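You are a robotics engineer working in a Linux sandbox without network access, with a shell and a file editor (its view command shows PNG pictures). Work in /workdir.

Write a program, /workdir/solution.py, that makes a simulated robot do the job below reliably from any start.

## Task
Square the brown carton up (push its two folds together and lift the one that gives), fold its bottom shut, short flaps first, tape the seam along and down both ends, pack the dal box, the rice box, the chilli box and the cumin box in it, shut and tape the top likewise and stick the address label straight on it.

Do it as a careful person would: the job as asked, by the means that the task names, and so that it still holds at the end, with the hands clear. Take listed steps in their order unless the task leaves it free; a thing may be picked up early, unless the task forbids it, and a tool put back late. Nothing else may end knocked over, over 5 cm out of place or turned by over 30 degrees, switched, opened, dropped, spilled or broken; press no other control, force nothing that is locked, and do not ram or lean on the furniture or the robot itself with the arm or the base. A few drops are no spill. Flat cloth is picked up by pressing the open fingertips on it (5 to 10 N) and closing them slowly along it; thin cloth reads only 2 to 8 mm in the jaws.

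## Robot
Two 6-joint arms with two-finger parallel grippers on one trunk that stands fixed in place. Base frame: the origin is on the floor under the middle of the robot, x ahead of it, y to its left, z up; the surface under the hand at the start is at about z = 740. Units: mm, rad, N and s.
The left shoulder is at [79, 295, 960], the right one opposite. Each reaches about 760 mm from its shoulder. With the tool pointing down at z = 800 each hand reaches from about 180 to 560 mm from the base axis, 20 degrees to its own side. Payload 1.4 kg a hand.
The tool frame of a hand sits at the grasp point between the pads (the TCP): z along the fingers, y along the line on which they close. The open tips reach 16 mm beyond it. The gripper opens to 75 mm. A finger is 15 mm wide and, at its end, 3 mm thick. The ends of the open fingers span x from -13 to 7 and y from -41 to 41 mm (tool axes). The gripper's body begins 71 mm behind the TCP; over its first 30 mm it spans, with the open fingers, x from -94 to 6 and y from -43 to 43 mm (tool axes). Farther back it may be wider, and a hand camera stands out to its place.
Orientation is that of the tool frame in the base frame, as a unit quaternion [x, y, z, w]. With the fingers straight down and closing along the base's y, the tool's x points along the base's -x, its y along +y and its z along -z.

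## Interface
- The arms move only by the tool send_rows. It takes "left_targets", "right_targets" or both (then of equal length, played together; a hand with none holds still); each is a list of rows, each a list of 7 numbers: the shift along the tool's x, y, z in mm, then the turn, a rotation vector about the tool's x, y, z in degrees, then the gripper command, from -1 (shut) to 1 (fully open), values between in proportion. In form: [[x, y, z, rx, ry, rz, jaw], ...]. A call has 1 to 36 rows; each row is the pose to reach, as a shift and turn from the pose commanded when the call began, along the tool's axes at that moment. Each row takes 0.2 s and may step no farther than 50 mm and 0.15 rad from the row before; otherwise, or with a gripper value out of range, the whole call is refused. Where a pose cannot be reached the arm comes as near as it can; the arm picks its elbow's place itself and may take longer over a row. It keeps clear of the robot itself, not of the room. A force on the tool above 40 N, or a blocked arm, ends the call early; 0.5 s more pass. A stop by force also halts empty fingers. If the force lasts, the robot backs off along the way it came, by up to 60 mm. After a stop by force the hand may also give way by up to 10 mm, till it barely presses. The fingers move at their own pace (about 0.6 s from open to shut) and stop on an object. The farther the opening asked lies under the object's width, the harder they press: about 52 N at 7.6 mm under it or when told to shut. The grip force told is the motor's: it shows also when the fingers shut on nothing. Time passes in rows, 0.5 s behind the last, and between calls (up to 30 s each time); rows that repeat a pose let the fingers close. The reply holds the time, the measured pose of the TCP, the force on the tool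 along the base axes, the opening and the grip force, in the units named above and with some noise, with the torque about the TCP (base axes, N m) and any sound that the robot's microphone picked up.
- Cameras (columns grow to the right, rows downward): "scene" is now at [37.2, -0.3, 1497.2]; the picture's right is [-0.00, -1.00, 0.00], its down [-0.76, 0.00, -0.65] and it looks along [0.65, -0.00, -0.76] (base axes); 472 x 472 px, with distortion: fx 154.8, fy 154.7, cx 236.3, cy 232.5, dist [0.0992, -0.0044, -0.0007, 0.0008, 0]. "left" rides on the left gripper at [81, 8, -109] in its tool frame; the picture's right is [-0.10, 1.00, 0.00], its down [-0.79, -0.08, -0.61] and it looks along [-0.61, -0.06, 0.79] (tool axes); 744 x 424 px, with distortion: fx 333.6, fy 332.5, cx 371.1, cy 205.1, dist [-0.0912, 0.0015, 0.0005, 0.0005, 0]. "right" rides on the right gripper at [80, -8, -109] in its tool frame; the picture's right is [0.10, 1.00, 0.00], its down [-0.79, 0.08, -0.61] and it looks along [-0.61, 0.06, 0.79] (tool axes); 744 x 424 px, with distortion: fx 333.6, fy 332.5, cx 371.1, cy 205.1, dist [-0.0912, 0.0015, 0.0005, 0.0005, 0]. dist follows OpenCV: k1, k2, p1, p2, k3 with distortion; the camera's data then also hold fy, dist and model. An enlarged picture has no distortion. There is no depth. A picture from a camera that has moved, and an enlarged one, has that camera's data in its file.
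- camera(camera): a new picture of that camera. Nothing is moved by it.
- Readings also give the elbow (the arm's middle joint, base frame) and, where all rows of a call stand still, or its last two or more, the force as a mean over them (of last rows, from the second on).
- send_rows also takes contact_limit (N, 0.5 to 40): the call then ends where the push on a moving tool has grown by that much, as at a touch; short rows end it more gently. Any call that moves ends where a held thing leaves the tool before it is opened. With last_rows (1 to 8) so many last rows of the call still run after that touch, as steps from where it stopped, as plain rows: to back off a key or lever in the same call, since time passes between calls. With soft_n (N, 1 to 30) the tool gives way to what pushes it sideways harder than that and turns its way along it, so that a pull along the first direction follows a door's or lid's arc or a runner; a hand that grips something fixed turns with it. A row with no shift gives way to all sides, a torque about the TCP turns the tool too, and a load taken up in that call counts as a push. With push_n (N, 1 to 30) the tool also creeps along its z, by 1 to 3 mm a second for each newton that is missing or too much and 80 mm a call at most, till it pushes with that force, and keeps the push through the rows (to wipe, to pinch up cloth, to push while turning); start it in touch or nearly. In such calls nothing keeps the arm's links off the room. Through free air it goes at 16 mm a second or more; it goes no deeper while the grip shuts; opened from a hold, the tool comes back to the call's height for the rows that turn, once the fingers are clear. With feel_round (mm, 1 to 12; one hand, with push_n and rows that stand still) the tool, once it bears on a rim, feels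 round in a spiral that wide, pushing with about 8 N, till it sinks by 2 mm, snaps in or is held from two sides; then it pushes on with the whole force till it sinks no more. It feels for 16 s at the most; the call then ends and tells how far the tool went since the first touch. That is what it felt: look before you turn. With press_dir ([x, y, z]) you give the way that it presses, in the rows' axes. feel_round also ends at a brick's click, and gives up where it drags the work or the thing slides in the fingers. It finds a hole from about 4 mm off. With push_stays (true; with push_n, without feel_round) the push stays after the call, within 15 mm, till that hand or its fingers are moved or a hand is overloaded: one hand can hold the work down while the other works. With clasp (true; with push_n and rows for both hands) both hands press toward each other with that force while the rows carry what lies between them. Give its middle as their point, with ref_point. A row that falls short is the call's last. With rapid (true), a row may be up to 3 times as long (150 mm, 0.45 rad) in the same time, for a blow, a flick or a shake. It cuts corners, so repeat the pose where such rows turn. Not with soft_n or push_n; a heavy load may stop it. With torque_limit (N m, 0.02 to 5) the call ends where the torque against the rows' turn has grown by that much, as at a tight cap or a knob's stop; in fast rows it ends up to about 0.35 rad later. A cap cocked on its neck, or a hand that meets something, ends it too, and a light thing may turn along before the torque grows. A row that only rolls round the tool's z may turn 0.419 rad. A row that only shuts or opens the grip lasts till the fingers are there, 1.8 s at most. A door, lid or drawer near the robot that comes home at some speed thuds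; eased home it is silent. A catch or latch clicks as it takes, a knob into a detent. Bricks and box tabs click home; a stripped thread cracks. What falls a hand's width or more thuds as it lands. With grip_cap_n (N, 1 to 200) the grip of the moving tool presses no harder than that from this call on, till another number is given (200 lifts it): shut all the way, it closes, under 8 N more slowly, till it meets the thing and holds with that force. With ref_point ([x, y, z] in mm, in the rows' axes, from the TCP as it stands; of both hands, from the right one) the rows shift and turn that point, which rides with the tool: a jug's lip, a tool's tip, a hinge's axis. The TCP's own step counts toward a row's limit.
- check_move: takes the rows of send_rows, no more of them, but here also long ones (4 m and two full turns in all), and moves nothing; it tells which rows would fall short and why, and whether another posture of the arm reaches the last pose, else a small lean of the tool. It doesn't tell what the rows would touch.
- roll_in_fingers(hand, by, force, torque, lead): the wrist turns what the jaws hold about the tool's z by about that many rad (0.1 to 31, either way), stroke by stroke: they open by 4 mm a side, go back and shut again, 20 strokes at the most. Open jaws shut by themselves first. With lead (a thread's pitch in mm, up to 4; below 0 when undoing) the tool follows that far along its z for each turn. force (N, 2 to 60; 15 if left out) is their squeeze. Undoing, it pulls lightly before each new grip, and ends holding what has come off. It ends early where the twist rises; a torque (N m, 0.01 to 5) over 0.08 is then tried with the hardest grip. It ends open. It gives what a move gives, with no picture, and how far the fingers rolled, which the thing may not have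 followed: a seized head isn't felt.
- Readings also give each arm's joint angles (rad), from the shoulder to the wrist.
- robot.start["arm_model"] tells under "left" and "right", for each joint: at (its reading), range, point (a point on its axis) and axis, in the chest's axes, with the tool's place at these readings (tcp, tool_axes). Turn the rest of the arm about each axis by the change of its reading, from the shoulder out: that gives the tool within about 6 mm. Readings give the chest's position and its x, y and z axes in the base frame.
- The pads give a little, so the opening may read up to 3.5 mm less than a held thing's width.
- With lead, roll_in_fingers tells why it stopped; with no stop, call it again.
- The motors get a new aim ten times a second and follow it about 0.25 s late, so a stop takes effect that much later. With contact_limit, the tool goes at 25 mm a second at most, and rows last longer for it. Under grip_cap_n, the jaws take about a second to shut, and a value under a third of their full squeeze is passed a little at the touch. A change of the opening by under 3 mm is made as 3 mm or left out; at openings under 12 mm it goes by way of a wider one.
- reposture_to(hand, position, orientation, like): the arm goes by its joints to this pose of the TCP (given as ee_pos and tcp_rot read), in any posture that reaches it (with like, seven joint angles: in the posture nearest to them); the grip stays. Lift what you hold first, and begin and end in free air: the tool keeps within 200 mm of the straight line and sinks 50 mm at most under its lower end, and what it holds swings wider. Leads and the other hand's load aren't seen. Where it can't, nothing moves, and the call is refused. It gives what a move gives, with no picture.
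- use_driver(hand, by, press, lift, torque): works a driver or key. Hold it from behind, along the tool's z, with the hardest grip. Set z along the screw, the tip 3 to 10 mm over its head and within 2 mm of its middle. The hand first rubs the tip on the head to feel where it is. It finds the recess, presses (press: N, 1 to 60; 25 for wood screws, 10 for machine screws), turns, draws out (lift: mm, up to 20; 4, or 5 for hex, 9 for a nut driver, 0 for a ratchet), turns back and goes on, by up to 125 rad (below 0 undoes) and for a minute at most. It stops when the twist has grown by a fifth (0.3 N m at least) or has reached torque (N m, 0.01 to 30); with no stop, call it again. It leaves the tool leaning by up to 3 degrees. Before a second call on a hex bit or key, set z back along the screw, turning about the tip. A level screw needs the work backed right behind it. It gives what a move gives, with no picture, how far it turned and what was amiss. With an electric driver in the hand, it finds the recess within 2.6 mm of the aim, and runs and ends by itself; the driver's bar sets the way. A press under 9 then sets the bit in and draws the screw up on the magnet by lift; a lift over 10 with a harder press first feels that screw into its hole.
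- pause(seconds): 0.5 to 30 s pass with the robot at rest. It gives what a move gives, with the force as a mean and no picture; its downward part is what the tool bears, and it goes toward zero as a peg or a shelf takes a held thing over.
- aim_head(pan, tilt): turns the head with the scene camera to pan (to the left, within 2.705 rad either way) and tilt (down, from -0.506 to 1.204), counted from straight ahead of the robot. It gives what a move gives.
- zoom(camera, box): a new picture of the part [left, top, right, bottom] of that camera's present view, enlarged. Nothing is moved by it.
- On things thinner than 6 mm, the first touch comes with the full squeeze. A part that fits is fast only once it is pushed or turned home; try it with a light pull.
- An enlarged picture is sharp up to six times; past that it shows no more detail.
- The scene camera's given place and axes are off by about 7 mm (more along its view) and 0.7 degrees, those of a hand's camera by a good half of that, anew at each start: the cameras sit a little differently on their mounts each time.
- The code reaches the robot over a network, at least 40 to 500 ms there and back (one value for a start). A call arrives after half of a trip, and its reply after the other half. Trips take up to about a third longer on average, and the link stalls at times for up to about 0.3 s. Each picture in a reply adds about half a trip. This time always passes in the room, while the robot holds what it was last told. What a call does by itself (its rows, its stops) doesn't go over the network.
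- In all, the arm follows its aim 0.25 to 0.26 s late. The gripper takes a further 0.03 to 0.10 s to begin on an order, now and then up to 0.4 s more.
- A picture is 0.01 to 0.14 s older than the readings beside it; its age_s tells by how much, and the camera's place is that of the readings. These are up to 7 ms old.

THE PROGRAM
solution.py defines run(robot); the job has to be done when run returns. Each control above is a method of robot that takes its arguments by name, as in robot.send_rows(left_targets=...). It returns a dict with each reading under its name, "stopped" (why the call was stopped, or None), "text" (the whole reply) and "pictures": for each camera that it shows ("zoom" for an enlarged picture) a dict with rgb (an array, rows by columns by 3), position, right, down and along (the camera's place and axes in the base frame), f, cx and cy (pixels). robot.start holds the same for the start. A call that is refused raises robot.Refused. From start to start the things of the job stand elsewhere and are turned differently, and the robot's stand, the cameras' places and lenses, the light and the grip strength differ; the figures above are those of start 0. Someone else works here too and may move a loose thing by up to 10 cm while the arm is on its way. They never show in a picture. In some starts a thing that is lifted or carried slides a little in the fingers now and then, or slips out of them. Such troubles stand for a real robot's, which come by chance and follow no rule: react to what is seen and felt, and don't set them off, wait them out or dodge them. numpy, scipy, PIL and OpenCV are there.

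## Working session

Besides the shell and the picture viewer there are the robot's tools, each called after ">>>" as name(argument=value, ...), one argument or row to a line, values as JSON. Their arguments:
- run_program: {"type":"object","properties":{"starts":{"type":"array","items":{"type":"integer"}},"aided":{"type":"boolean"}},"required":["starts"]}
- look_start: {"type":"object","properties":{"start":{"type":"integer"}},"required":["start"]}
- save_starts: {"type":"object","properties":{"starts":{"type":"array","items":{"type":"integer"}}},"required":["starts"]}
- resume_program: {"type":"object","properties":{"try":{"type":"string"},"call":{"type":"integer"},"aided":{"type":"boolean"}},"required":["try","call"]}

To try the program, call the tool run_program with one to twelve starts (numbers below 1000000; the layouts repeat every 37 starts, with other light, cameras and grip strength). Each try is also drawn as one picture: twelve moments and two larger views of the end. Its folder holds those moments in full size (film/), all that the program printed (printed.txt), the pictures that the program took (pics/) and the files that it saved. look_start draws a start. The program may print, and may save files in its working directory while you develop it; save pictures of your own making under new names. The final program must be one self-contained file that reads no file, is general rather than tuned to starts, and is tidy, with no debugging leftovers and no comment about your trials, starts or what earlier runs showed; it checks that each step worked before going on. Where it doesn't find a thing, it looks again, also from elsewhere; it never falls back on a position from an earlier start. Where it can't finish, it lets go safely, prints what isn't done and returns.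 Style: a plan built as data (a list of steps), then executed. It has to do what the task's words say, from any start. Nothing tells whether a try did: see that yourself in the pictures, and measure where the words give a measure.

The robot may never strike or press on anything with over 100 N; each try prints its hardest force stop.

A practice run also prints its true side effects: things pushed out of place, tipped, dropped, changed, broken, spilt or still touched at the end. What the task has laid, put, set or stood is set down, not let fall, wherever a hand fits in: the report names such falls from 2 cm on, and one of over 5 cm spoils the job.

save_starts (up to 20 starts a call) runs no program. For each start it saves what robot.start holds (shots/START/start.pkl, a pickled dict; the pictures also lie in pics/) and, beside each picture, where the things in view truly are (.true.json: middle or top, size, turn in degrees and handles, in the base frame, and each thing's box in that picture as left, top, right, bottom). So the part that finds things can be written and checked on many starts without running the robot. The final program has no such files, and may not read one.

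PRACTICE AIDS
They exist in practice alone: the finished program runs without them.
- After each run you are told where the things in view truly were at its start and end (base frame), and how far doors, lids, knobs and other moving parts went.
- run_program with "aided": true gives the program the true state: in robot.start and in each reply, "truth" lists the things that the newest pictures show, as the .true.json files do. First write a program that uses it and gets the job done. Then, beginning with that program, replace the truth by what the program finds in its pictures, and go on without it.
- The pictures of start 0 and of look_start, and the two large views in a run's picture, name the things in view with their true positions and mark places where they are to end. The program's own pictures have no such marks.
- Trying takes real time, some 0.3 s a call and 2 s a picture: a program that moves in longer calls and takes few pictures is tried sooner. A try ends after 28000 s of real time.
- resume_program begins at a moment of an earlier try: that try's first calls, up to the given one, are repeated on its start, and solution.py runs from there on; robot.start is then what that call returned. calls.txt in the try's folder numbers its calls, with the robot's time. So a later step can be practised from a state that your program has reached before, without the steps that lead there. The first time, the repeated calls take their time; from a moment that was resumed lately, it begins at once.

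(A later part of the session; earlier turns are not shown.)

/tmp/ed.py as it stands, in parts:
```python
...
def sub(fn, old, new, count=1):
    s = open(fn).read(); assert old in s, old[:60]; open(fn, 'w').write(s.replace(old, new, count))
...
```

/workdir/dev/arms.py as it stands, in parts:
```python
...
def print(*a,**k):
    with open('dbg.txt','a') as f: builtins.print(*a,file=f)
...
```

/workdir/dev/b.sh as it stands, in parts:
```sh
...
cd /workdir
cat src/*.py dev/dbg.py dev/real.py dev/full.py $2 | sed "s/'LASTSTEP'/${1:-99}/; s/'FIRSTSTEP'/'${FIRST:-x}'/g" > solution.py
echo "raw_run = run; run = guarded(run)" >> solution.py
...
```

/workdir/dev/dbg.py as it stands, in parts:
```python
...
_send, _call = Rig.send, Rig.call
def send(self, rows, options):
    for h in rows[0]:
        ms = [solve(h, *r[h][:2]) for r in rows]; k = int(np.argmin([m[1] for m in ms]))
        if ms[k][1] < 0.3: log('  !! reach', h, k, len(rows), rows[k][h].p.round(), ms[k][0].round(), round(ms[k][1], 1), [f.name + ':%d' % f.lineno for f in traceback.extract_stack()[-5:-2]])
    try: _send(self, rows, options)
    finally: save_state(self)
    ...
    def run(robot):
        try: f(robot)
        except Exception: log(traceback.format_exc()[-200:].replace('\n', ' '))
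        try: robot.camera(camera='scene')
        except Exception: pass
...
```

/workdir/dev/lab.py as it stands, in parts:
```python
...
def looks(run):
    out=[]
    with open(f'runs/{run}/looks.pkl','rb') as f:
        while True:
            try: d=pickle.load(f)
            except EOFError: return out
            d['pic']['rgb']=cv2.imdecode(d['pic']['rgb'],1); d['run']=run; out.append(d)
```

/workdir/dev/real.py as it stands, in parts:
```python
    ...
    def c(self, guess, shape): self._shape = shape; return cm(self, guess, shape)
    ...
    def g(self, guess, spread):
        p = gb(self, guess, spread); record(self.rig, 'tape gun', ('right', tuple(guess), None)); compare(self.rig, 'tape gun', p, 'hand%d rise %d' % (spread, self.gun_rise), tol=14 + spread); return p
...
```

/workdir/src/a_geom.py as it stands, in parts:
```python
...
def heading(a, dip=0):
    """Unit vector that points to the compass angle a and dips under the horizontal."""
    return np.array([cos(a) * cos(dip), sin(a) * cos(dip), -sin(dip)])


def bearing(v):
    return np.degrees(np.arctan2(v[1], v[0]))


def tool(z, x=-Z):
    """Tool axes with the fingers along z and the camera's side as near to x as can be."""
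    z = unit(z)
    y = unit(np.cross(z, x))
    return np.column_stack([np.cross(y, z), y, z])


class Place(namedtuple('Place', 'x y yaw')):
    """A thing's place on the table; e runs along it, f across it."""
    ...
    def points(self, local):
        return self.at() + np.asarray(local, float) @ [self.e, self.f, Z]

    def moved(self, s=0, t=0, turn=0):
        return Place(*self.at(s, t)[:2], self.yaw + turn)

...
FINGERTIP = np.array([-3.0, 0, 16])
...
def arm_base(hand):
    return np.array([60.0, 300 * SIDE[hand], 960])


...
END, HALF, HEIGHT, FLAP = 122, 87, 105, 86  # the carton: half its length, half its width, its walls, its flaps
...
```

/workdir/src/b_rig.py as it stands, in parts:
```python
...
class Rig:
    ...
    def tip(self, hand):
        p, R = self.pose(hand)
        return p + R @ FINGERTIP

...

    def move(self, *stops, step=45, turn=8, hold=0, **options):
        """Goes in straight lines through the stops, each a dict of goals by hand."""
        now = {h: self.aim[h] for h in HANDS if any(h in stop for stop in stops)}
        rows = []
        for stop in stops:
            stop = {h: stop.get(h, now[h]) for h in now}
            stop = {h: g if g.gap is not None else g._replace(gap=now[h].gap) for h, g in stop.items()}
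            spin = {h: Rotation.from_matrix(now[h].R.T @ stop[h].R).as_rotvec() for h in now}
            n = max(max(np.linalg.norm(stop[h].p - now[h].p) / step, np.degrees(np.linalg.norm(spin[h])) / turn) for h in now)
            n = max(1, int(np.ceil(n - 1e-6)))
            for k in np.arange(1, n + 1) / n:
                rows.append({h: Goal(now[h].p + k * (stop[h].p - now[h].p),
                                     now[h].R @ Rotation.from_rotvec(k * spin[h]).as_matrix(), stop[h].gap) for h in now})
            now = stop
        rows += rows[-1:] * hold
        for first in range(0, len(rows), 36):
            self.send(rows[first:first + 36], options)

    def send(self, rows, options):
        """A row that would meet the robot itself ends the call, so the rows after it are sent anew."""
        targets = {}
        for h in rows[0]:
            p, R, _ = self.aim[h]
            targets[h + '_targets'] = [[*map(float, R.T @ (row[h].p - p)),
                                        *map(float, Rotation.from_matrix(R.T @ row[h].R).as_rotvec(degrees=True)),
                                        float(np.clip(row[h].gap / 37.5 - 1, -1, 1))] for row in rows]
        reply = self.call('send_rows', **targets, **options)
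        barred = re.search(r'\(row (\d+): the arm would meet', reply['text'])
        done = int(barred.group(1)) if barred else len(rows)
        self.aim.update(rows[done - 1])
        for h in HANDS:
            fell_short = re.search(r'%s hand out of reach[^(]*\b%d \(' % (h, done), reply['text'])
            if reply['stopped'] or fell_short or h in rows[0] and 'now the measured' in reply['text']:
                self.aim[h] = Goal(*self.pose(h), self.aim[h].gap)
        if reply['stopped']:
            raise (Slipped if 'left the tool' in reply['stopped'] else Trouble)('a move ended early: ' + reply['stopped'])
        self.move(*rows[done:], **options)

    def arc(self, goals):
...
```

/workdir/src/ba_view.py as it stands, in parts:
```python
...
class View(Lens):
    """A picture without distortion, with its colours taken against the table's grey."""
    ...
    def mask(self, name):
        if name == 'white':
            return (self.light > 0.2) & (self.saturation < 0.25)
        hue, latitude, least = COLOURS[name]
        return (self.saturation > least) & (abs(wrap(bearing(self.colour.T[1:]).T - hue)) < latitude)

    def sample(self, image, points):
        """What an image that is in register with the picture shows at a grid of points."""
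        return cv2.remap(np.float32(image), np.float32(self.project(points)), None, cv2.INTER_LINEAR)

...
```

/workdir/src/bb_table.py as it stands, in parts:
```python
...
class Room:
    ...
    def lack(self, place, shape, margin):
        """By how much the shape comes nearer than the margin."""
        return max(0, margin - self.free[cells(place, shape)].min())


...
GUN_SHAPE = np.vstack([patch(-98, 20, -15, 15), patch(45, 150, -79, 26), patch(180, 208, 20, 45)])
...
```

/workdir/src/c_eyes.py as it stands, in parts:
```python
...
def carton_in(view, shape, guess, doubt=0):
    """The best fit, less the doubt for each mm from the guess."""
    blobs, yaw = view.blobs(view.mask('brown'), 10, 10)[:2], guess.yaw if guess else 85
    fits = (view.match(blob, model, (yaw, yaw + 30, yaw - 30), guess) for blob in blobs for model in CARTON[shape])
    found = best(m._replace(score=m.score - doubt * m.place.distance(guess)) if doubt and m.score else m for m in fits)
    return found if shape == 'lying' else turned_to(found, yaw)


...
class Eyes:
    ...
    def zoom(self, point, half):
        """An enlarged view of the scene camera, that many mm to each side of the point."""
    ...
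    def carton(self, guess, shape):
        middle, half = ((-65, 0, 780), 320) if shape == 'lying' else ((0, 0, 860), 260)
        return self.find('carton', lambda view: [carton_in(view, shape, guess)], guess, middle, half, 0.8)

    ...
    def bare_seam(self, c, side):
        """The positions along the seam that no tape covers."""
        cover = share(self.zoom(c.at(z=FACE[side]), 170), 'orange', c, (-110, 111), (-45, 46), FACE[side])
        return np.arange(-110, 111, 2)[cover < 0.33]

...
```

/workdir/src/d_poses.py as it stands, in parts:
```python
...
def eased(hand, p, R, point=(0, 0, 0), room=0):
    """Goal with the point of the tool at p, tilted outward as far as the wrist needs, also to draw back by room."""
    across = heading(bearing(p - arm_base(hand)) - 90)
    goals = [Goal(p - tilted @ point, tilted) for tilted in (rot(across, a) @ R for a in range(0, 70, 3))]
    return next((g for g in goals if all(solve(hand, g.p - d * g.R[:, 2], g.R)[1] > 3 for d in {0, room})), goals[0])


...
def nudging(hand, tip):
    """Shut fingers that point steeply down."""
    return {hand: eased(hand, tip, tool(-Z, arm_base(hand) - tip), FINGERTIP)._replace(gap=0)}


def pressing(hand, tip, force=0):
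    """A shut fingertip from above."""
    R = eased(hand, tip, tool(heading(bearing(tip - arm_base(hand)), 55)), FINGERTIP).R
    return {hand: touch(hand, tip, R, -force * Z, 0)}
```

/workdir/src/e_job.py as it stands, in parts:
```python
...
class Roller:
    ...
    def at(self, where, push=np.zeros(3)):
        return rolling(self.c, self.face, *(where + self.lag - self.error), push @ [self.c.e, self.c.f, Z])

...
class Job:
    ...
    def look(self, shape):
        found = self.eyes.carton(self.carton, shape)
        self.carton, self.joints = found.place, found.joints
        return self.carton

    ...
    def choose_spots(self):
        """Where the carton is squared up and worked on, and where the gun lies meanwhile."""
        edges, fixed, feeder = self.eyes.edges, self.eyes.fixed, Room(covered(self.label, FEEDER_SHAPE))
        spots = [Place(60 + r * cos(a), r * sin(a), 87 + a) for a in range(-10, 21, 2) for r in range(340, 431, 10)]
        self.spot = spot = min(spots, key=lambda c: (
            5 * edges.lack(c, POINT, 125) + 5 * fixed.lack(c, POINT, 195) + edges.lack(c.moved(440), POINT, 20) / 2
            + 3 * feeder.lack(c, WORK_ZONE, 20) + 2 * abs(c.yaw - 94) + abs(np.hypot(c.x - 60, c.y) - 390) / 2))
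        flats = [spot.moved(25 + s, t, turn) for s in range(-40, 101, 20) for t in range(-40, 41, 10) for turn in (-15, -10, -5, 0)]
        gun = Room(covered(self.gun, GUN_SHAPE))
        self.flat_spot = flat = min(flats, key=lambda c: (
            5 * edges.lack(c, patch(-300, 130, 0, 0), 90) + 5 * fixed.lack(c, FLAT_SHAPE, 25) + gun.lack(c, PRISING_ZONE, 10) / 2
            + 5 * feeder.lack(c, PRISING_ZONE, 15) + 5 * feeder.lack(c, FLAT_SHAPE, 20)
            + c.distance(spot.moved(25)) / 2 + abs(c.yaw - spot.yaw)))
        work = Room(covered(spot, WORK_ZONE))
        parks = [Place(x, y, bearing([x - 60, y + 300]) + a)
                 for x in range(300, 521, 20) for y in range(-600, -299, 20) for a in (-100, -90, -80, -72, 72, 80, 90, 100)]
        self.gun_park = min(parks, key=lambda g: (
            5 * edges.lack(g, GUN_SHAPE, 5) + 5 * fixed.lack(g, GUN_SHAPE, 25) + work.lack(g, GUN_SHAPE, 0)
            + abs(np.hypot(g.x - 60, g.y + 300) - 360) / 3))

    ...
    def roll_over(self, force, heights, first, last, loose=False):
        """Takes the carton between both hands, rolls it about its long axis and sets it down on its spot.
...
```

```bash
cd /workdir; python3 - <<'E'
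exec(open('dev/ed.py').read())
sub('src/b_rig.py',"hold=0, **options):\n        \"\"\"Goes in straight lines through the stops, each a dict of goals by hand.\"\"\"",
"hold=0, patience=3, **options):\n        \"\"\"Goes in straight lines through the stops, each a dict of goals by hand.\n\n        A row that would meet the robot itself ends the call, so the rows after it are sent anew.\"\"\"")
sub('src/b_rig.py',"""        for first in range(0, len(rows), 36):
            self.send(rows[first:first + 36], options)
""","""        while rows:
            done = self.send(rows[:36], options)
            rows = rows[done:]
            if rows and done < 36:
                return self.move(*rows, patience=patience - 1, **options) if patience else None
""")
sub('src/b_rig.py',"""        \"\"\"A row that would meet the robot itself ends the call, so the rows after it are sent anew.\"\"\"
        targets""","""        \"\"\"Returns how many of the rows were run.\"\"\"
        targets""")
sub('src/b_rig.py',"""        self.move(*rows[done:], **options)
""","""        return done
""")
sub('src/d_poses.py',"""    \"\"\"A shut fingertip from above.\"\"\"
    R = eased(hand, tip, tool(heading(bearing(tip - arm_base(hand)), 55)), FINGERTIP).R""",
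"""    \"\"\"A shut fingertip from above; steeper close to the robot, which the wrist has to clear.\"\"\"
    R = eased(hand, tip, tool(heading(bearing(tip - arm_base(hand)), np.interp(tip[0], [255, 310], [74, 55]))), FINGERTIP).R""")
sub('src/e_job.py',"""            + abs(np.hypot(g.x - 60, g.y + 300) - 360) / 3))""","""            + 5 * feeder.lack(g, GUN_SHAPE, 45) + abs(np.hypot(g.x - 60, g.y + 300) - 360) / 3))""")
sub('dev/dbg.py',"try: _send(self, rows, options)","try: return _send(self, rows, options)")
E
grep -n "nudging" src/*.py | cut -c1-80; sed -n '/def looks/,/^$/p' dev/lab.py | head -12; cat > /tmp/t3.py <<'E'
exec(open('/workdir/dev/cal.py').read())
import glob,re
for d in sorted(glob.glob('/workdir/runs/11[58]_start*')):
    t=open(d+'/dbg.txt').read(); m=re.search(r'== 13 .* t=(\d+)',t)
    if not m: continue
    T=int(m.group(1)); L=[l for l in looks(d.split('/')[-1]) if l['name']=='carton' and l['time']<T+1 and l['info'][0]=='scene' and l['info'][2]=='bottom']
    l=L[-1]; v=View(l['pic'],l['fix'],l['grey']); c=carton_in(v,'bottom',Place(*l['info'][1])).place
    wall=c.points(np.array([[(s,-HALF,z) for s in range(-90,91,3)] for z in range(760,900,2)]))
    print(d[-12:],round(l['time']),np.round(c),'rows',(v.sample(v.mask('orange'),wall).mean(1)>.6).sum(),'mean %.2f'%v.sample(v.mask('orange'),wall).mean())
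    if d.endswith('87'): cv2.imwrite('/workdir/v/a.png',l['pic']['rgb'][...,::-1])
E
python3 /tmp/t3.py 2>&1 | tail -24
```

```text
src/d_poses.py:228:def nudging(hand, tip):
def looks(run):
    out=[]
    with open(f'runs/{run}/looks.pkl','rb') as f:
        while True:
            try: d=pickle.load(f)
            except EOFError: return out
            d['pic']['rgb']=cv2.imdecode(d['pic']['rgb'],1); d['run']=run; out.append(d)
115_start112 933 [443.  42.  84.] rows 0 mean 0.00
/115_start53 835 [447.  45.  96.] rows 0 mean 0.00
/115_start55 1146 [457.  39.  88.] rows 0 mean 0.00
/115_start58 870 [444.  25.  88.] rows 0 mean 0.00
/115_start63 734 [392.  49.  89.] rows 0 mean 0.00
/115_start65 856 [444.  24.  87.] rows 0 mean 0.00
/115_start66 1084 [442. -30.  80.] rows 0 mean 0.00
/115_start68 814 [458.  24.  90.] rows 0 mean 0.00
/115_start69 781 [454.  32.  94.] rows 0 mean 0.00
/115_start73 1041 [447.  26.  90.] rows 0 mean 0.00
/115_start94 780 [456.  28.  90.] rows 0 mean 0.00
118_start100 760 [400.  47.  90.] rows 0 mean 0.00
118_start101 771 [423.  45.  90.] rows 0 mean 0.00
118_start122 838 [453.  -4.  80.] rows 0 mean 0.00
/118_start63 932 [391.  48.  89.] rows 0 mean 0.00
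/118_start70 889 [452. -28.  84.] rows 0 mean 0.00
/118_start72 784 [400.   9.  88.] rows 0 mean 0.00
/118_start82 892 [443.  34. 104.] rows 0 mean 0.00
/118_start84 965 [465. -24.  84.] rows 0 mean 0.00
/118_start87 800 [454. -26.  81.] rows 22 mean 0.33
/118_start97 781 [443. -32.  87.] rows 0 mean 0.00
```

View /workdir/v/a.png

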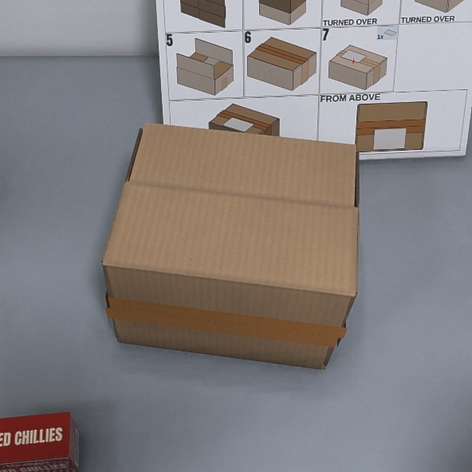

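```bash
cd /workdir && wc -l src/*.py && cat dev/fin.py && grep -n "def " src/e_job.py
```

```text
  164 src/a_geom.py
  101 src/b_rig.py
  135 src/ba_view.py
   58 src/bb_table.py
   69 src/bc_models.py
  228 src/c_eyes.py
  236 src/d_poses.py
  922 src/e_job.py
   23 src/z_run.py
 1936 total
# builds the final solution.py from src/ without the development calls
import re,glob
s=''.join(open(f).read() for f in sorted(glob.glob('/workdir/src/*.py')))
s=re.sub(r'(?m)^ *(grep|record|log)\(.*\n','',s)
open('/workdir/solution.py','w').write(s)
13:    def __init__(self, rig, c, face):
17:    def at(self, where, push=np.zeros(3)):
20:    def fly(self, *stops):
23:    def roll(self, *where, along=0, across=0, down=0):
36:    def feel(self, axis, *where, **push):
49:    def __init__(self, robot):
59:    def look(self, shape):
64:    def follow(self, shape):
68:    def strayed(self, leeway=1):
71:    def free_hand(self, hand):
79:    def back_off(self):
94:    def survey(self):
105:    def choose_spots(self):
125:    def clear_boxes(self):
139:    def free_place(self, name, zone):
155:    def drag(self, hand, top, way, force):
164:    def lost(self, name):
168:    def find_box(self, name):
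178:    def take_box(self, name, grips, handicap):
200:    def carry(self, *stops, **options):
205:    def set_box(self, box, grip, to):
215:    def move_box(self, name, to):
221:    def pack(self, name):
242:    def put_in(self, box, grip):
275:    def find_gun(self):
289:    def tip_gun(self, angle):
302:    def take_gun(self, taping):
325:    def lay_gun(self, place, taping):
331:    def bring_gun(self, place, within=30):
352:    def park_gun(self):
355:    def return_gun(self):
362:    def place_flat(self):
379:    def prise(self, higher, hardest, out):
399:    def overbend(self):
408:    def square_up(self):
422:    def slide(self, z, line, to):
445:    def shove(self, z, by):
457:    def centre(self, shape, z):
479:    def turn_round(self, side):
491:    def roll_over(self, force, heights, first, last, loose=False):
514:    def stand_up(self):
518:    def true_up(self):
528:    def flip(self):
544:    def spread_long(self, z, angle, inside=-45):
554:    def fold_short(self, side):
586:    def lay_bridge(self, z):
605:    def fold_over_bridge(self, z):
613:        def fold(first, last):
639:    def trap_short(self, z):
651:    def fold_long(self, side):
673:    def reach_behind(self, z, along):
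680:    def shut_long(self, side, along, again=False):
698:    def press_flaps(self, z, ajar):
716:    def hold_down(self, side, loose=False):
727:    def let_go(self, side):
733:    def tape(self, side, up_to):
755:    def check_seam(self, side):
768:    def roll_tape(self, side):
788:        def along_wall(first, last):
801:        def land(s):
833:    def take_label(self, to):
868:    def stick_label(self):
902:def shut(side):
```

```bash
cd /workdir && sed -n 220,240p src/d_poses.py && cat src/z_run.py
```

```text
    return slant + cramp + abs(grip.lean) / 10 + 5 * sum(max(0, 3 - margin(on_box(place, box, grip, lift))) for lift in (0, 130))


def on_label(place, s, z, gap=None, dip=20, force=0):
    """The right fingers above and below the label's end, their tips at s along it."""
    return {'right': touch('right', place.at(s, 0, z), tool(heading(place.yaw, dip), -place.f), -force * Z, gap)}


def nudging(hand, tip):
    """Shut fingers that point steeply down."""
    return {hand: eased(hand, tip, tool(-Z, arm_base(hand) - tip), FINGERTIP)._replace(gap=0)}


def pressing(hand, tip, force=0):
    """A shut fingertip from above; steeper close to the robot, which the wrist has to clear."""
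    R = eased(hand, tip, tool(heading(bearing(tip - arm_base(hand)), np.interp(tip[0], [255, 310], [74, 55]))), FINGERTIP).R
    return {hand: touch(hand, tip, R, -force * Z, 0)}


def work(job, step, arguments):
    """Does a step, and begins it again with free hands if it goes wrong. Tells whether it is done."""
    for attempt in range(3):
        try:
            if attempt:
                job.back_off()
            step(job, *arguments)
            return True
        except Exception as trouble:
            print('Trouble:', trouble)
    return False


def run(robot):
    job = Job(robot)
    for k, (what, step, *arguments) in enumerate(PLAN):
        if not work(job, step, arguments):
            work(job, Job.back_off, [])
            print('Not done:', '; '.join(left[0] for left in PLAN[k:]))
            return
    print('The carton is packed, taped and labelled.')
```

```bash
cd /workdir && sed -n 1,104p src/e_job.py && echo ...... && sed -n 420,545p src/e_job.py
```

```text
# ---------------------------------------------------------------- the steps

LOADED = 60  # by how much the hands work nearer the heavy end of the packed carton
BRIDGE_OUT = (-8, 22, 0), (0, 5, 0), (15, 0, 0), (50, 0, 20), (75, 0, 70), (80, 0, 230)  # lift, force and way back
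TAPE_DOWN = {'bottom': 48, 'top': 80}  # at the top, the strip on an end meets the one from the bottom


class Roller:
    """Leads the roller of the held gun to places (s, t, z) of the carton, whatever the soft arm lags or misreads."""

    def __init__(self, rig, c, face):
        self.rig, self.c, self.face = rig, c, face
        self.lag, self.error = np.zeros(3), -ROLLER_SAG * Z

    def at(self, where, push=np.zeros(3)):
        return rolling(self.c, self.face, *(where + self.lag - self.error), push @ [self.c.e, self.c.f, Z])

    def fly(self, *stops):
        self.rig.move(*map(self.at, stops), step=30, hold=1)

    def roll(self, *where, along=0, across=0, down=0):
        """Goes there, pushing one way. Returns by how much it has missed the place."""
        push = np.array([along, across, -down])
        self.lag = self.lag * (push == 0)
        for attempt in range(3):
            self.rig.move(self.at(where, push), step=7, hold=1)
            p, R = self.rig.pose('right')
            roller = p + R @ ROLLER[self.face]
            miss = np.array([*self.c.local(roller), roller[2]]) + self.error - where
            if np.abs(miss[push == 0]).max() < 4.5 or attempt == 2:
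                return miss
            self.lag = self.lag - np.clip(miss, -15, 15) * (push == 0)

    def feel(self, axis, *where, **push):
        """Touches a face of the carton, which shows where the roller truly is along that axis."""
        for attempt in range(5):
            miss = self.roll(*where, **push)[axis]
            self.error[axis] -= np.clip(miss, -30, 30)
            log('   feel', axis, round(miss))
            if abs(miss) < 6:
                return
        if abs(miss) > 25:
            raise Trouble('the roller does not meet the carton where it should')


class Job:
    def __init__(self, robot):
        self.rig = Rig(robot)
        self.eyes = Eyes(self.rig)
        self.boxes = {}
        self.carton = self.joints = self.spot = self.flat_spot = self.bridge = None
        self.gun = self.gun_home = self.gun_park = self.label = None
        self.creased = None  # the side whose near long flap was last folded right down
        self.heavy_end = 1  # the side of the carton on which the heavy boxes are
        self.loads, self.pressed = {}, False  # how to set down what a hand carries; whether the left one keeps the flaps shut

    def look(self, shape):
        found = self.eyes.carton(self.carton, shape)
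        self.carton, self.joints = found.place, found.joints
        return self.carton

    def follow(self, shape):
        self.carton = self.eyes.follow(self.carton, shape)
        return self.carton

    def strayed(self, leeway=1):
        return self.carton.distance(self.spot) > 50 * leeway or abs(self.carton.yaw - self.spot.yaw) > 13 * leeway

    def free_hand(self, hand):
        rig = self.rig
        self.loads.pop(hand, None)
        rig.jaws(hand, 70)
        p, R = rig.pose(hand)
        rig.move({hand: eased(hand, p + max(30, (990 if self.carton.distance(Place(*p)) < 150 else 900) - p[2]) * Z, R)})
        rig.rest(hand)

    def back_off(self):
        """Sets down what the hands carry and takes them out of the way."""
        rig = self.rig
        self.bridge, self.pressed = None, False
        for hand in ('right', 'left'):
            p, R = rig.pose(hand)
            if hand in self.loads and rig.gap(hand) > 10:
                rig.move({hand: eased(hand, p + max(80, 1020 - p[2]) * Z, R)}, step=20)
                self.loads[hand]()
            elif self.carton and np.linalg.norm(p - REST[hand].p) > 30:
                rig.move({hand: eased(hand, p - 35 * R[:, 2] + 25 * Z, R)}, step=15)
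                self.free_hand(hand)

    # -- making room

    def survey(self):
        rig, eyes = self.rig, self.eyes
        rig.move({h: eased(h, rig.pose(h)[0] + 40 * Z, rig.pose(h)[1]) for h in HANDS})
        rig.rest()
        eyes.calibrate()
        self.look('lying')
        self.gun = self.gun_home = eyes.gun(None)
        self.label = eyes.label(None)
        self.boxes = {name: eyes.box(name, None)[0] for name in BOXES}
        self.choose_spots()

......
    # -- moving the carton

    def slide(self, z, line, to):
        """Takes the carton between two fingertips and slides it to another place. Standing on its flaps, it is lifted a little."""
        rig, c = self.rig, self.carton
        packed, lift, turn = len(BOXES) - len(self.boxes), 12 * (z > 860), to.yaw - c.yaw
        force, way = 4 + 1.1 * packed, to.at() - c.at()
        friction = dict(twist=0.6 * packed * np.clip(turn / 8, -1, 1), drag=0.55 * packed * way / max(np.linalg.norm(way), 25))
        on = lambda place, *how, **more: squeezing(place, line + place.yaw - c.yaw, *how, **more)
        tips = lambda: np.array([*(rig.tip('left') + rig.tip('right'))[:2] / 2, bearing(rig.tip('left') - rig.tip('right'))])
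        rig.move(on(c, z, 0, 25))
        rig.move(on(c, z), on(c, z, force), step=8, hold=1)
        wanted, aim = tips() + to - np.array(c), to
        rig.move(*[on(c.toward(to, k), z + lift, force, **friction) for k in np.linspace(0, 1, 3 + int(abs(turn) / 7))], step=15, hold=2)
        for attempt in range(3):
            lag = wrap(wanted - tips())
            grep(self, 'lag %s' % lag.round())
            if np.all(np.abs(lag) < [6, 6, 2]):
                break
            aim = Place(*(to + np.clip(aim + lag - to, -25, 25)))
            rig.move(on(aim, z + lift, force, **friction), step=10, hold=2)
        rig.move(on(to, z, force), on(to, z), on(to, z, 0, 25), step=10)
        self.carton = to
        return line + turn

    def shove(self, z, by):
        """Pushes the carton away, in line with the middle of its load."""
        rig, packed = self.rig, len(BOXES) - len(self.boxes)
        c = self.carton.moved(30 * (packed > 0) * self.heavy_end)
        rig.swing(shoving(c, 970, off=30))
        rig.move(shoving(c, z, off=25), step=25)
        rig.move(shoving(c, z), shoving(c.moved(t=by), z, 1 + 1.2 * packed), step=8, hold=2)
        grep(self, 'shoved')
        rig.move(shoving(c, z, off=15), shoving(c, 970, off=30), step=25)
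        self.carton = self.carton.moved(t=by)
        rig.rest('left')

    def centre(self, shape, z):
        """Brings the carton back to its spot if it has strayed. The whole hands hold it best, where they can reach its ends."""
        c, aim = self.look(shape), self.spot
        for attempt in range(4):
            along, across = self.spot.local(c.at())
            height, roll = (855, 8) if shape == 'bottom' else (814, 175)
            in_line = shape != 'lying' and abs(along) < 70 and abs(c.yaw - self.spot.yaw) < 22
            if c.distance(self.spot) < 28 and abs(c.yaw - self.spot.yaw) < 6 and -22 < across:
                break
            if in_line and attempt < 3 and min(margin(clasping(c, height + up, roll, out=out)) for up, out in ((0, 0), (70, 60))) > 3:
                self.roll_over(10, (height, height + 8, height), roll, roll)
            elif in_line and across < -22:
                self.shove(850 if shape == 'bottom' else 810, -across)
            else:
                self.rig.swing(squeezing(c, c.yaw, z + 70, out=70))
                line = self.slide(z, c.yaw, aim)
                self.rig.move(squeezing(aim, line, z + 70, out=70))
                self.rig.rest()
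                aim = aim.moved(turn=np.clip(self.spot.yaw - self.look(shape).yaw, -12, 12))
            c = self.look(shape)
        return c

    def turn_round(self, side):
        rig, z = self.rig, FACE[side] - 35
        line = self.look(side).yaw
        rig.swing(squeezing(self.carton, line, z + 60, out=70))
        for yaw, normal in ((135, 0), (225, 90), (180 + self.spot.yaw, 180)):
            c = self.look(side)
            rig.move(*[squeezing(c, a, z, out=30) for a in np.linspace(line, c.yaw - normal, 10)])
            line = self.slide(z, c.yaw - normal, self.spot._replace(yaw=yaw))
        self.carton, self.heavy_end = self.spot, self.heavy_end * (1 if side == 'bottom' else -1)
        rig.move(squeezing(self.carton, line, z + 60, out=70))
        rig.rest()

    def roll_over(self, force, heights, first, last, loose=False):
        """Takes the carton between both hands, rolls it about its long axis and sets it down on its spot.

        A loose carton tends to shear one way as it rolls, which the hands make up for."""
        rig, c, spot = self.rig, self.carton, self.spot
        low, high, end = heights
        hold = lambda at, z, roll, *how, **more: clasping(at, z, roll, *how, loose=loose, skew=loose * (first - roll) / 18, **more)
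        rig.swing(hold(c, low + 70, first, out=60))
        rig.move(hold(c, low, first, out=25))
        rig.move(hold(c, low, first), hold(c, low, first, force), step=8, hold=1)
        grep(self, 'clasped')
        if abs(np.linalg.norm(rig.tip('left') - rig.tip('right')) - 2 * END) > 45:
            raise Trouble('the hands have missed the ends of the carton')
        rig.move(hold(spot, high, first, force), step=10, hold=1)
        rig.move(*[hold(spot, high, a, force) for a in range(first, last + 1, 5)], hold=1)
        grep(self, 'rolled')
        rig.move(hold(spot, end - 5, last, force, weight=0), step=8, hold=1)
        grep(self, 'down')
        rig.move(hold(spot, end, last), hold(spot, end, last, out=25), step=8)
        rig.move(hold(spot, end + 90, max(8, last - 25), out=70))
        self.carton = spot
        rig.rest()

    def stand_up(self):
        self.centre('lying', 829)
        self.roll_over(8, (829, 920, 877), 25, 115, loose=True)

    def true_up(self):
        """Takes the standing carton between the hands again if it is off its spot or askew, short of where they would slip."""
        for attempt in range(2):
            c = self.look('stand')
            grep(self, 'shear %.0f' % self.joints[4])
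            if not 12 < abs(self.joints[4]) < 17.5 and c.distance(self.spot) < 35 and abs(c.yaw - self.spot.yaw) < 12:
                return
            self.roll_over(8, (877, 890, 877), 115, 115, loose=True)
        self.look('stand')

    def flip(self):
        """Rolls the carton over till its taped seam is out of sight, and straightens a flap that has bent under it."""
        bent = False
        for attempt in range(3):
            if len(self.eyes.bare_seam(self.look('bottom'), 'bottom')) > 70:
                if bent:
                    self.centre('open', FACE['top'] - 35)
                    self.spread_long(FACE['top'], 20)
                return
            self.centre('bottom', 855)
            bent = self.joints[5] > 8
            self.roll_over(10, (855, 908, 814), 8, 188)
        raise Trouble('the carton did not turn over')

    # -- the flaps

    def spread_long(self, z, angle, inside=-45):
        """Bends the long flaps outward; they bar the way of the short ones if they lean in."""
```

```bash
cd /workdir && cat src/c_eyes.py | sed -n 1,140p
```

```text
# ---------------------------------------------------------------- finding the things

ANY_YAW = (0, 45, 90, 135)


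def carton_in(view, shape, guess, doubt=0):
    """The best fit, less the doubt for each mm from the guess."""
    blobs, yaw = view.blobs(view.mask('brown'), 10, 10)[:2], guess.yaw if guess else 85
    fits = (view.match(blob, model, (yaw, yaw + 30, yaw - 30), guess) for blob in blobs for model in CARTON[shape])
    found = best(m._replace(score=m.score - doubt * m.place.distance(guess)) if doubt and m.score else m for m in fits)
    return found if shape == 'lying' else turned_to(found, yaw)


def camera_seat(views, c):
    """The correction with which the flat carton fits all the views, and how much of its rim then fits in the worst of them."""
    near = [block(c, (-325, 155), (-170, 170), (TABLE,))]
    rims = [(view.picture, view.outline(blob)) for view in views for blob in view.blobs(view.mask('brown') & view.draw(near), 10, 10)[:1]]
    misses = lambda x: [Lens(picture, x[:6]).outside(rim, lying(Place(*x[6:9]), 2)) + x[9] for picture, rim in rims]
    cost = lambda x, tolerance: np.r_[robust(np.concatenate(misses(x)), tolerance) / 3, x[:6] / [0.4, 0.4, 0.4, 4, 4, 6], x[9] / 2]
    if len(rims) < len(views) or min(len(rim) for picture, rim in rims) < 20:
        return None, 0
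    x = np.r_[np.zeros(6), c, 0]
    for tolerance in (10, 4, 1.5):
        x = least_squares(cost, x, args=(tolerance,)).x
    return x[:6], min(np.mean(np.abs(miss) < 2.5) for miss in misses(x))


def box_in(view, name, spread, fallen):
    """The box as it stands. One that has fallen may also lie on its side or stand on its end."""
    length, width, height = BOXES[name]
    sizes = [(length, width, height)] + [(length, height, width), (height, width, length)] * fallen
    for blob, size in product(view.blobs(view.mask(BOX_COLOURS[name]), 14), sizes):
        m = view.match(hull(blob), cuboid(size, TABLE + size[2], spread), ANY_YAW)
        yield m._replace(score=m.score - 0.03 * (size != sizes[0]), joints=Box(name, *size))


def handles_in(view, model):
    return [view.match(blob, model, ANY_YAW) for blob in view.blobs(view.mask('red'), 4)]


def guns_in(view):
    """Handles with a roll of tape ahead. The joint of each is how far the gun is turned about its handle."""
    for blob in view.blobs(view.mask('red'), 4):
        m = best(view.match(blob, handle(HANDLE_TOP, 1, length), ANY_YAW) for length in ((115, 15), (65, 10)))
        for end in (m.place.moved(turn=turn).moved(-m.joints[1] / 2) for turn in (0, 180) if m.score > 0.45):
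            if share(view, 'orange', end, (140, 260), (-80, 80), 780).mean() < 0.07:
                continue
            if share(view, 'red', end, (182, 212), (-42, -12), 797).mean() > 0.6:
                yield m._replace(place=end.moved(HANDLE_GRIP[1]), joints=0)
                continue
            whole = view.draw([block(end, (-20, 320), (-90, 90), (TABLE, 840))]) & (view.mask('orange') | view.mask('red'))
            wholes = ndimage.binary_closing(whole, iterations=2), sum(view.blobs(whole, 16), whole)
            fit = best(view.match(blob, model, [end.yaw], end.moved(95))._replace(joints=roll) for blob in wholes for roll, model in GUN)
            yield fit._replace(place=fit.place.moved(HANDLE_GRIP[-1] - HANDLE_GRIP[1])) if fit.joints == 180 else fit


def labels_in(view, top):
    return [view.match(hull(blob), cuboid((114, 76, 1), top, 1), ANY_YAW) for blob in view.blobs(view.mask('white'), 7)]


def turned_to(match, yaw):
    """The match, turned by half a turn if that brings it nearer to the yaw."""
    return match._replace(place=match.place._replace(yaw=yaw + wrap(match.place.yaw - yaw, 180))) if match.score else match


def share(view, colour, place, s, t, z):
    """For each s along the place, how much of the stretch t across it has that colour."""
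    points = place.points(np.stack(np.meshgrid(np.arange(*s, 2), np.arange(*t, 2), [z], indexing='ij'), -1)[:, :, 0])
    return view.sample(view.mask(colour), points).mean(1)


class Eyes:
    def __init__(self, rig):
        self.rig = rig
        self.fix, self.grey, self.wide, self.edges, self.fixed = np.zeros(6), None, None, None, None
        self.gun_face, self.gun_edge, self.gun_rise = 1, 0, 0
        self.fallen = set()

    def view(self, hand):
        return View(self.rig.call('camera', camera=hand)['pictures'][hand])

    def turn_head(self, pan=0, tilt=0.95):
        self.rig.call('aim_head', pan=pan, tilt=tilt)
        self.wide = self.rig.call('camera', camera='scene')['pictures']['scene']

    def zoom(self, point, half):
        """An enlarged view of the scene camera, that many mm to each side of the point."""
        lens = Lens(self.wide, self.fix)
        ray = (lens.project(point) - lens.centre) / lens.f
        size = np.array(self.wide['rgb'].shape[1::-1])
        middle = np.clip(lens.centre + lens.f * ray * (1 + self.wide['dist'][0] * (ray @ ray)), 10, size - 10)
        reach = half * lens.f * (1 + 0.8 * (ray @ ray)) / np.linalg.norm(point - lens.position)
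        box = [int(edge) for edge in (*np.maximum(middle - reach, 0), *np.minimum(middle + reach, size))]
        return View(self.rig.call('zoom', camera='scene', box=box)['pictures']['zoom'], self.fix, self.grey)

    def searches(self, z, hand):
        """Sets of views of the whole table: straight ahead, with the head turned, and from a hand above it."""
        over_table = lambda: [self.zoom(np.array([500, y, z]), 340) for y in (-430, 0, 430)]
        yield over_table()
        for pan in (0.7, -0.7):
            self.turn_head(pan)
            views = over_table()
            self.turn_head()
            yield views
        views = []
        for x, y in ((330, 520), (420, 300), (420, 80)) if hand else ():
            self.rig.swing({hand: eased(hand, np.array([x, y * SIDE[hand], 1090]), tool(-Z, -X))}, hold=2)
            views.append(self.view(hand))
        if hand:
            self.rig.rest(hand)
        yield views

    def find(self, what, finder, guess, middle, half, least, hand=None, beyond=25):
        """Looks where the thing was, and then everywhere. A thing found elsewhere gets a closer look."""
        on_table = lambda view: best(m for m in finder(view) if m.score > least and not self.edges.lack(m.place, POINT, -beyond))
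        closer = lambda place: on_table(self.zoom(place.at(*middle), half))
        found = closer(guess) if guess else NO_MATCH
        if found.score and found.place.distance(guess) < 60:
            return found
        if not found.score:
            found = next(filter(lambda m: m.score, (best(map(on_table, views)) for views in self.searches(middle[2], hand))), None)
        if found is None:
            raise Trouble('cannot find the ' + what)
        return next(m for m in (closer(found.place), found) if m.score)

    def map_table(self):
        view = View(self.wide, self.fix)
        top, fixed, grey = table_map(view)
        self.edges, self.fixed, self.grey = Room(~top), Room(fixed), view.grey + grey

    def calibrate(self):
        """Finds how the scene camera sits on the head: the flat carton has to lie in one place however the head is turned."""
        self.turn_head()
        self.map_table()
        for attempt in range(3):
            c, views = self.carton(None, 'lying').place, []
            for pan, tilt in ((1.1, 1.2), (0, 0.55), (-1.1, 1.2), (0, 0.95)):
                self.turn_head(pan, tilt)
```

```bash
cd /workdir && sed -n 140,228p src/c_eyes.py && sed -n 898,922p src/e_job.py && grep -n "def clasping" -A22 src/d_poses.py
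```

```text
                self.turn_head(pan, tilt)
                views.append(self.zoom(c.at(-85, 0, TABLE), 290))
            fix, agreement = camera_seat(views, c)
            log('   agreement', round(agreement, 2))
            if agreement > 0.3:
                self.fix = fix
                return self.map_table()
        raise Trouble('the views of the carton do not agree')

    def carton(self, guess, shape):
        middle, half = ((-65, 0, 780), 320) if shape == 'lying' else ((0, 0, 860), 260)
        return self.find('carton', lambda view: [carton_in(view, shape, guess)], guess, middle, half, 0.8)

    def follow(self, guess, shape):
        """The place of the carton while the hands are at it. They hide much of it, but it can't have gone far."""
        found = carton_in(self.zoom(guess.at(z=860), 260), shape, guess, 0.001)
        return found.place if found.score > 0.68 else guess

    def box(self, name, guess):
        """The place of the box, and its size as it lies."""
        found = self.find(name + ' box', lambda view: box_in(view, name, 1, name in self.fallen), guess, (0, 0, 775), 170, 0.7, 'left')
        return found.place, found.joints

    def box_below(self, name, guess):
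        """The same as the left hand sees it from just above, or no place."""
        matches = box_in(self.view('left'), name, 4, name in self.fallen)
        found = best(m for m in matches if m.score > 0.55 and m.place.distance(guess) < 130)
        return turned_to(found, guess.yaw).place, found.joints

    def packed(self, name, c):
        """Looks into the carton with the left hand."""
        length, width, height = BOXES[name]
        self.rig.swing(peering(c.at(*SLOTS[name][:2], 1085)), hold=2)
        seen = share(self.view('left'), BOX_COLOURS[name], c, (-END, END), (-HALF, HALF), TABLE + height + 8).mean()
        return seen * 4 * END * HALF > length * width / 10

    def gun(self, guess):
        """The place at which the handle is gripped, headed toward the roll."""
        found = self.find('tape gun', guns_in, guess, (40, 0, 775), 280, 0.57, 'right', 200)
        self.gun_face, self.gun_edge, self.gun_rise = 1 if found.joints == 0 else -1, round(sin(found.joints)), 0
        return found.place

    def gun_below(self, guess, spread):
        """The gun as the right hand sees it from above, or None. Its handle may rest on something."""
        model = handle(HANDLE_TOP + self.gun_rise, spread, HANDLE_LENGTH[self.gun_face])
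        found = best(m for m in handles_in(self.view('right'), model) if m.score > 0.7 and m.place.distance(guess) < 160)
        if found.score:
            rise = found.joints[0] - HANDLE_TOP
            self.gun_rise = rise * (rise > 20)
            return turned_to(found, guess.yaw).place.moved(HANDLE_GRIP[self.gun_face] - found.joints[1] / 2)

    def label(self, guess):
        found = self.find('label', lambda view: labels_in(view, LABEL_TOP), guess, (0, 0, LABEL_TOP), 150, 0.8, 'right')
        return turned_to(found, bearing(found.place.at() - arm_base('right'))).place

    def bare_seam(self, c, side):
        """The positions along the seam that no tape covers."""
        cover = share(self.zoom(c.at(z=FACE[side]), 170), 'orange', c, (-110, 111), (-45, 46), FACE[side])
        return np.arange(-110, 111, 2)[cover < 0.33]

    def taped_end(self, c, side):
        """How far the tape reaches down the right end without a break, as the right hand sees it."""
        z = FACE[side] - 10
        self.rig.swing(facing_end(c, z, 70), facing_end(c, z), hold=2)
        view = self.view('right')
        record(self.rig, 'end', (tuple(c), side))
        self.rig.move(facing_end(c, z, 70))
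        self.rig.rest('right')
        wall = c.points(np.array([[(-END, t, z + dz) for t in range(-60, 61, 2)] for dz in range(40, -130, -2)]))
        taped = view.sample(view.mask('orange'), wall).sum(1) > 12
        log('   end', 2 * max((len(list(rows)) for covered, rows in groupby(taped) if covered), default=0))
        return 2 * max((len(list(rows)) for covered, rows in groupby(taped) if covered), default=0)

    def held_label(self, place):
        """Where the label will come to lie, to judge by its free edge, which rests on the carton. None if there is none."""
        view = self.zoom(place.at(z=FACE['top']), 150)
        record(self.rig, 'held label', tuple(place))
        grid = np.stack(np.meshgrid(np.arange(-20, 115), np.arange(-75, 76), [FACE['top'] + 1], indexing='ij'), -1)[:, :, 0]
        white = cv2.morphologyEx(np.uint8(view.sample(view.mask('white'), place.points(grid)) > 0.5), cv2.MORPH_OPEN, np.ones((2, 2)))
        points = grid[white > 0][:, :2]
        if len(points) > 800:
            near, far = (points[np.argmax(points @ [1, way])] for way in (-0.5, 0.5))
            edge = np.array([points[points[:, 1] == t].max(0) for t in np.arange(near[1] + 5, far[1] - 4) if t in points[:, 1]])
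            if len(edge) > 40:
                return place.moved(*(near + far) / 2, np.degrees(np.arctan(np.polyfit(edge[:, 1], edge[:, 0], 1)[0]))).moved(-57)

    def stuck_label(self, c):
        view = self.zoom(c.at(z=FACE['top']), 190)
        return turned_to(best(m for m in labels_in(view, FACE['top'] + 2) if m.score > 0.7 and m.place.distance(c) < 80), c.yaw).place


# ---------------------------------------------------------------- the plan

def shut(side):
    return [('fold the short flaps of the ' + side, Job.fold_short, side),
            ('fold the long flaps of the ' + side, Job.fold_long, side),
            ('tape one end and half the seam of the ' + side, Job.tape, side, 0),
            ('turn the carton round', Job.turn_round, side),
            ('hold the flaps of the %s down' % side, Job.hold_down, side),
            ('tape the other end and half of the ' + side, Job.tape, side, 20),
            ('see that the seam of the %s is taped all along' % side, Job.check_seam, side)]


PLAN = [('find the things', Job.survey),
        ('make room', Job.clear_boxes),
        ('square the carton up', Job.square_up),
        ('lay the tape gun ready', Job.park_gun),
        ('stand the carton bottom up', Job.stand_up),
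        *shut('bottom'),
        ('turn the carton over', Job.flip),
        *[('pack the %s box' % name, Job.pack, name) for name in BOXES],
        *shut('top'),
        ('stick the label on', Job.stick_label),
        ('put the tape gun back', Job.return_gun)]
65:def clasping(c, z, roll, force=0, out=0, weight=0.5, loose=False, skew=0):
66-    """The carton on a spit: the shut left fingers as a pivot, the open right ones to drive it.
67-
68-    The wrists need a slant. A loose carton would shear with a slant across the open fingers, so for it that turns downward."""
69-    def turned(s, slant):
70-        aside = slant * rot(c.e, np.interp(roll, [25, 115], [38, 96])) @ c.f if loose else slant * c.f - 0.08 * Z
71-        axis = unit(aside - s * c.e)
72-        return tool(axis, rot(c.e, max(roll, 45 * s)) @ c.f) if loose else rot(axis, -s * roll) @ tool(axis, c.f)
73-
74-    goals = {}
75-    for h, s in SIDE.items():
76-        tip = c.moved(turn=skew).at(s * (END + out), 0, z)
77-        R = handiest(h, tip, (turned(s, slant) for slant in np.r_[0.1:0.6:0.01, 0.09:-0.05:-0.01]), 7)
78-        goals[h] = touch(h, tip, R, -s * force * c.e + weight * Z * (force > 0), 0 if s > 0 else 64 if loose else 50)
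79-    return goals
80-
81-
82-def shoving(c, z, force=0, off=0):
83-    """The left fingertips on the near wall."""
84-    return {'left': touch('left', c.at(0, -HALF - 4 - off, z), tool(heading(c.yaw - 105, 52), c.e), force * c.f, 0)}
85-
86-
87-def on_short_flaps(c, z, angle, off=0, force=0, hands=HANDS, t=0):
```

```bash
cd /workdir && cat > /tmp/e1.py <<'EOF'
exec(open('dev/ed.py').read())
sub('src/d_poses.py', '''def nudging(hand, tip):
    """Shut fingers that point steeply down."""
    return {hand: eased(hand, tip, tool(-Z, arm_base(hand) - tip), FINGERTIP)._replace(gap=0)}


''', '')
sub('src/e_job.py', '''        for attempt in range(3):
            if len(self.eyes.bare_seam(self.look('bottom'), 'bottom')) > 70:
                if bent:
''', '''        for attempt in range(5):
            if self.eyes.seam_in_front(self.look('bottom')):
                self.carton = self.carton.moved(t=-40)
                self.roll_over(10, (829, 920, 877), 95, 185)
            elif len(self.eyes.bare_seam(self.carton, 'bottom')) > 70:
                if bent:
''')
sub('src/c_eyes.py', '''    def taped_end(self, c, side):
''', '''    def seam_in_front(self, c):
        """Whether the carton has fallen on its side, with its tape toward the robot."""
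        view = self.zoom(c.at(z=860), 260)
        wall = c.points(np.array([[(s, -HALF, z) for s in range(-90, 91, 3)] for z in range(760, 900, 2)]))
        return view.sample(view.mask('orange'), wall).mean() > 0.12

    def taped_end(self, c, side):
''')
EOF
cat dev/ed.py; python3 /tmp/e1.py; grep -n "nudging" src/*.py; sed -n 528,548p src/e_job.py
```

```text
import re
def sub(fn, old, new, count=1):
    s = open(fn).read(); assert old in s, old[:60]; open(fn, 'w').write(s.replace(old, new, count))
def between(fn, a, b, new):
    s = open(fn).read(); i = s.index(a); j = s.index(b, i + 1); open(fn, 'w').write(s[:i] + new + s[j:])
    def flip(self):
        """Rolls the carton over till its taped seam is out of sight, and straightens a flap that has bent under it."""
        bent = False
        for attempt in range(5):
            if self.eyes.seam_in_front(self.look('bottom')):
                self.carton = self.carton.moved(t=-40)
                self.roll_over(10, (829, 920, 877), 95, 185)
            elif len(self.eyes.bare_seam(self.carton, 'bottom')) > 70:
                if bent:
                    self.centre('open', FACE['top'] - 35)
                    self.spread_long(FACE['top'], 20)
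                return
            self.centre('bottom', 855)
            bent = self.joints[5] > 8
            self.roll_over(10, (855, 908, 814), 8, 188)
        raise Trouble('the carton did not turn over')

    # -- the flaps

    def spread_long(self, z, angle, inside=-45):
        """Bends the long flaps outward; they bar the way of the short ones if they lean in."""
```

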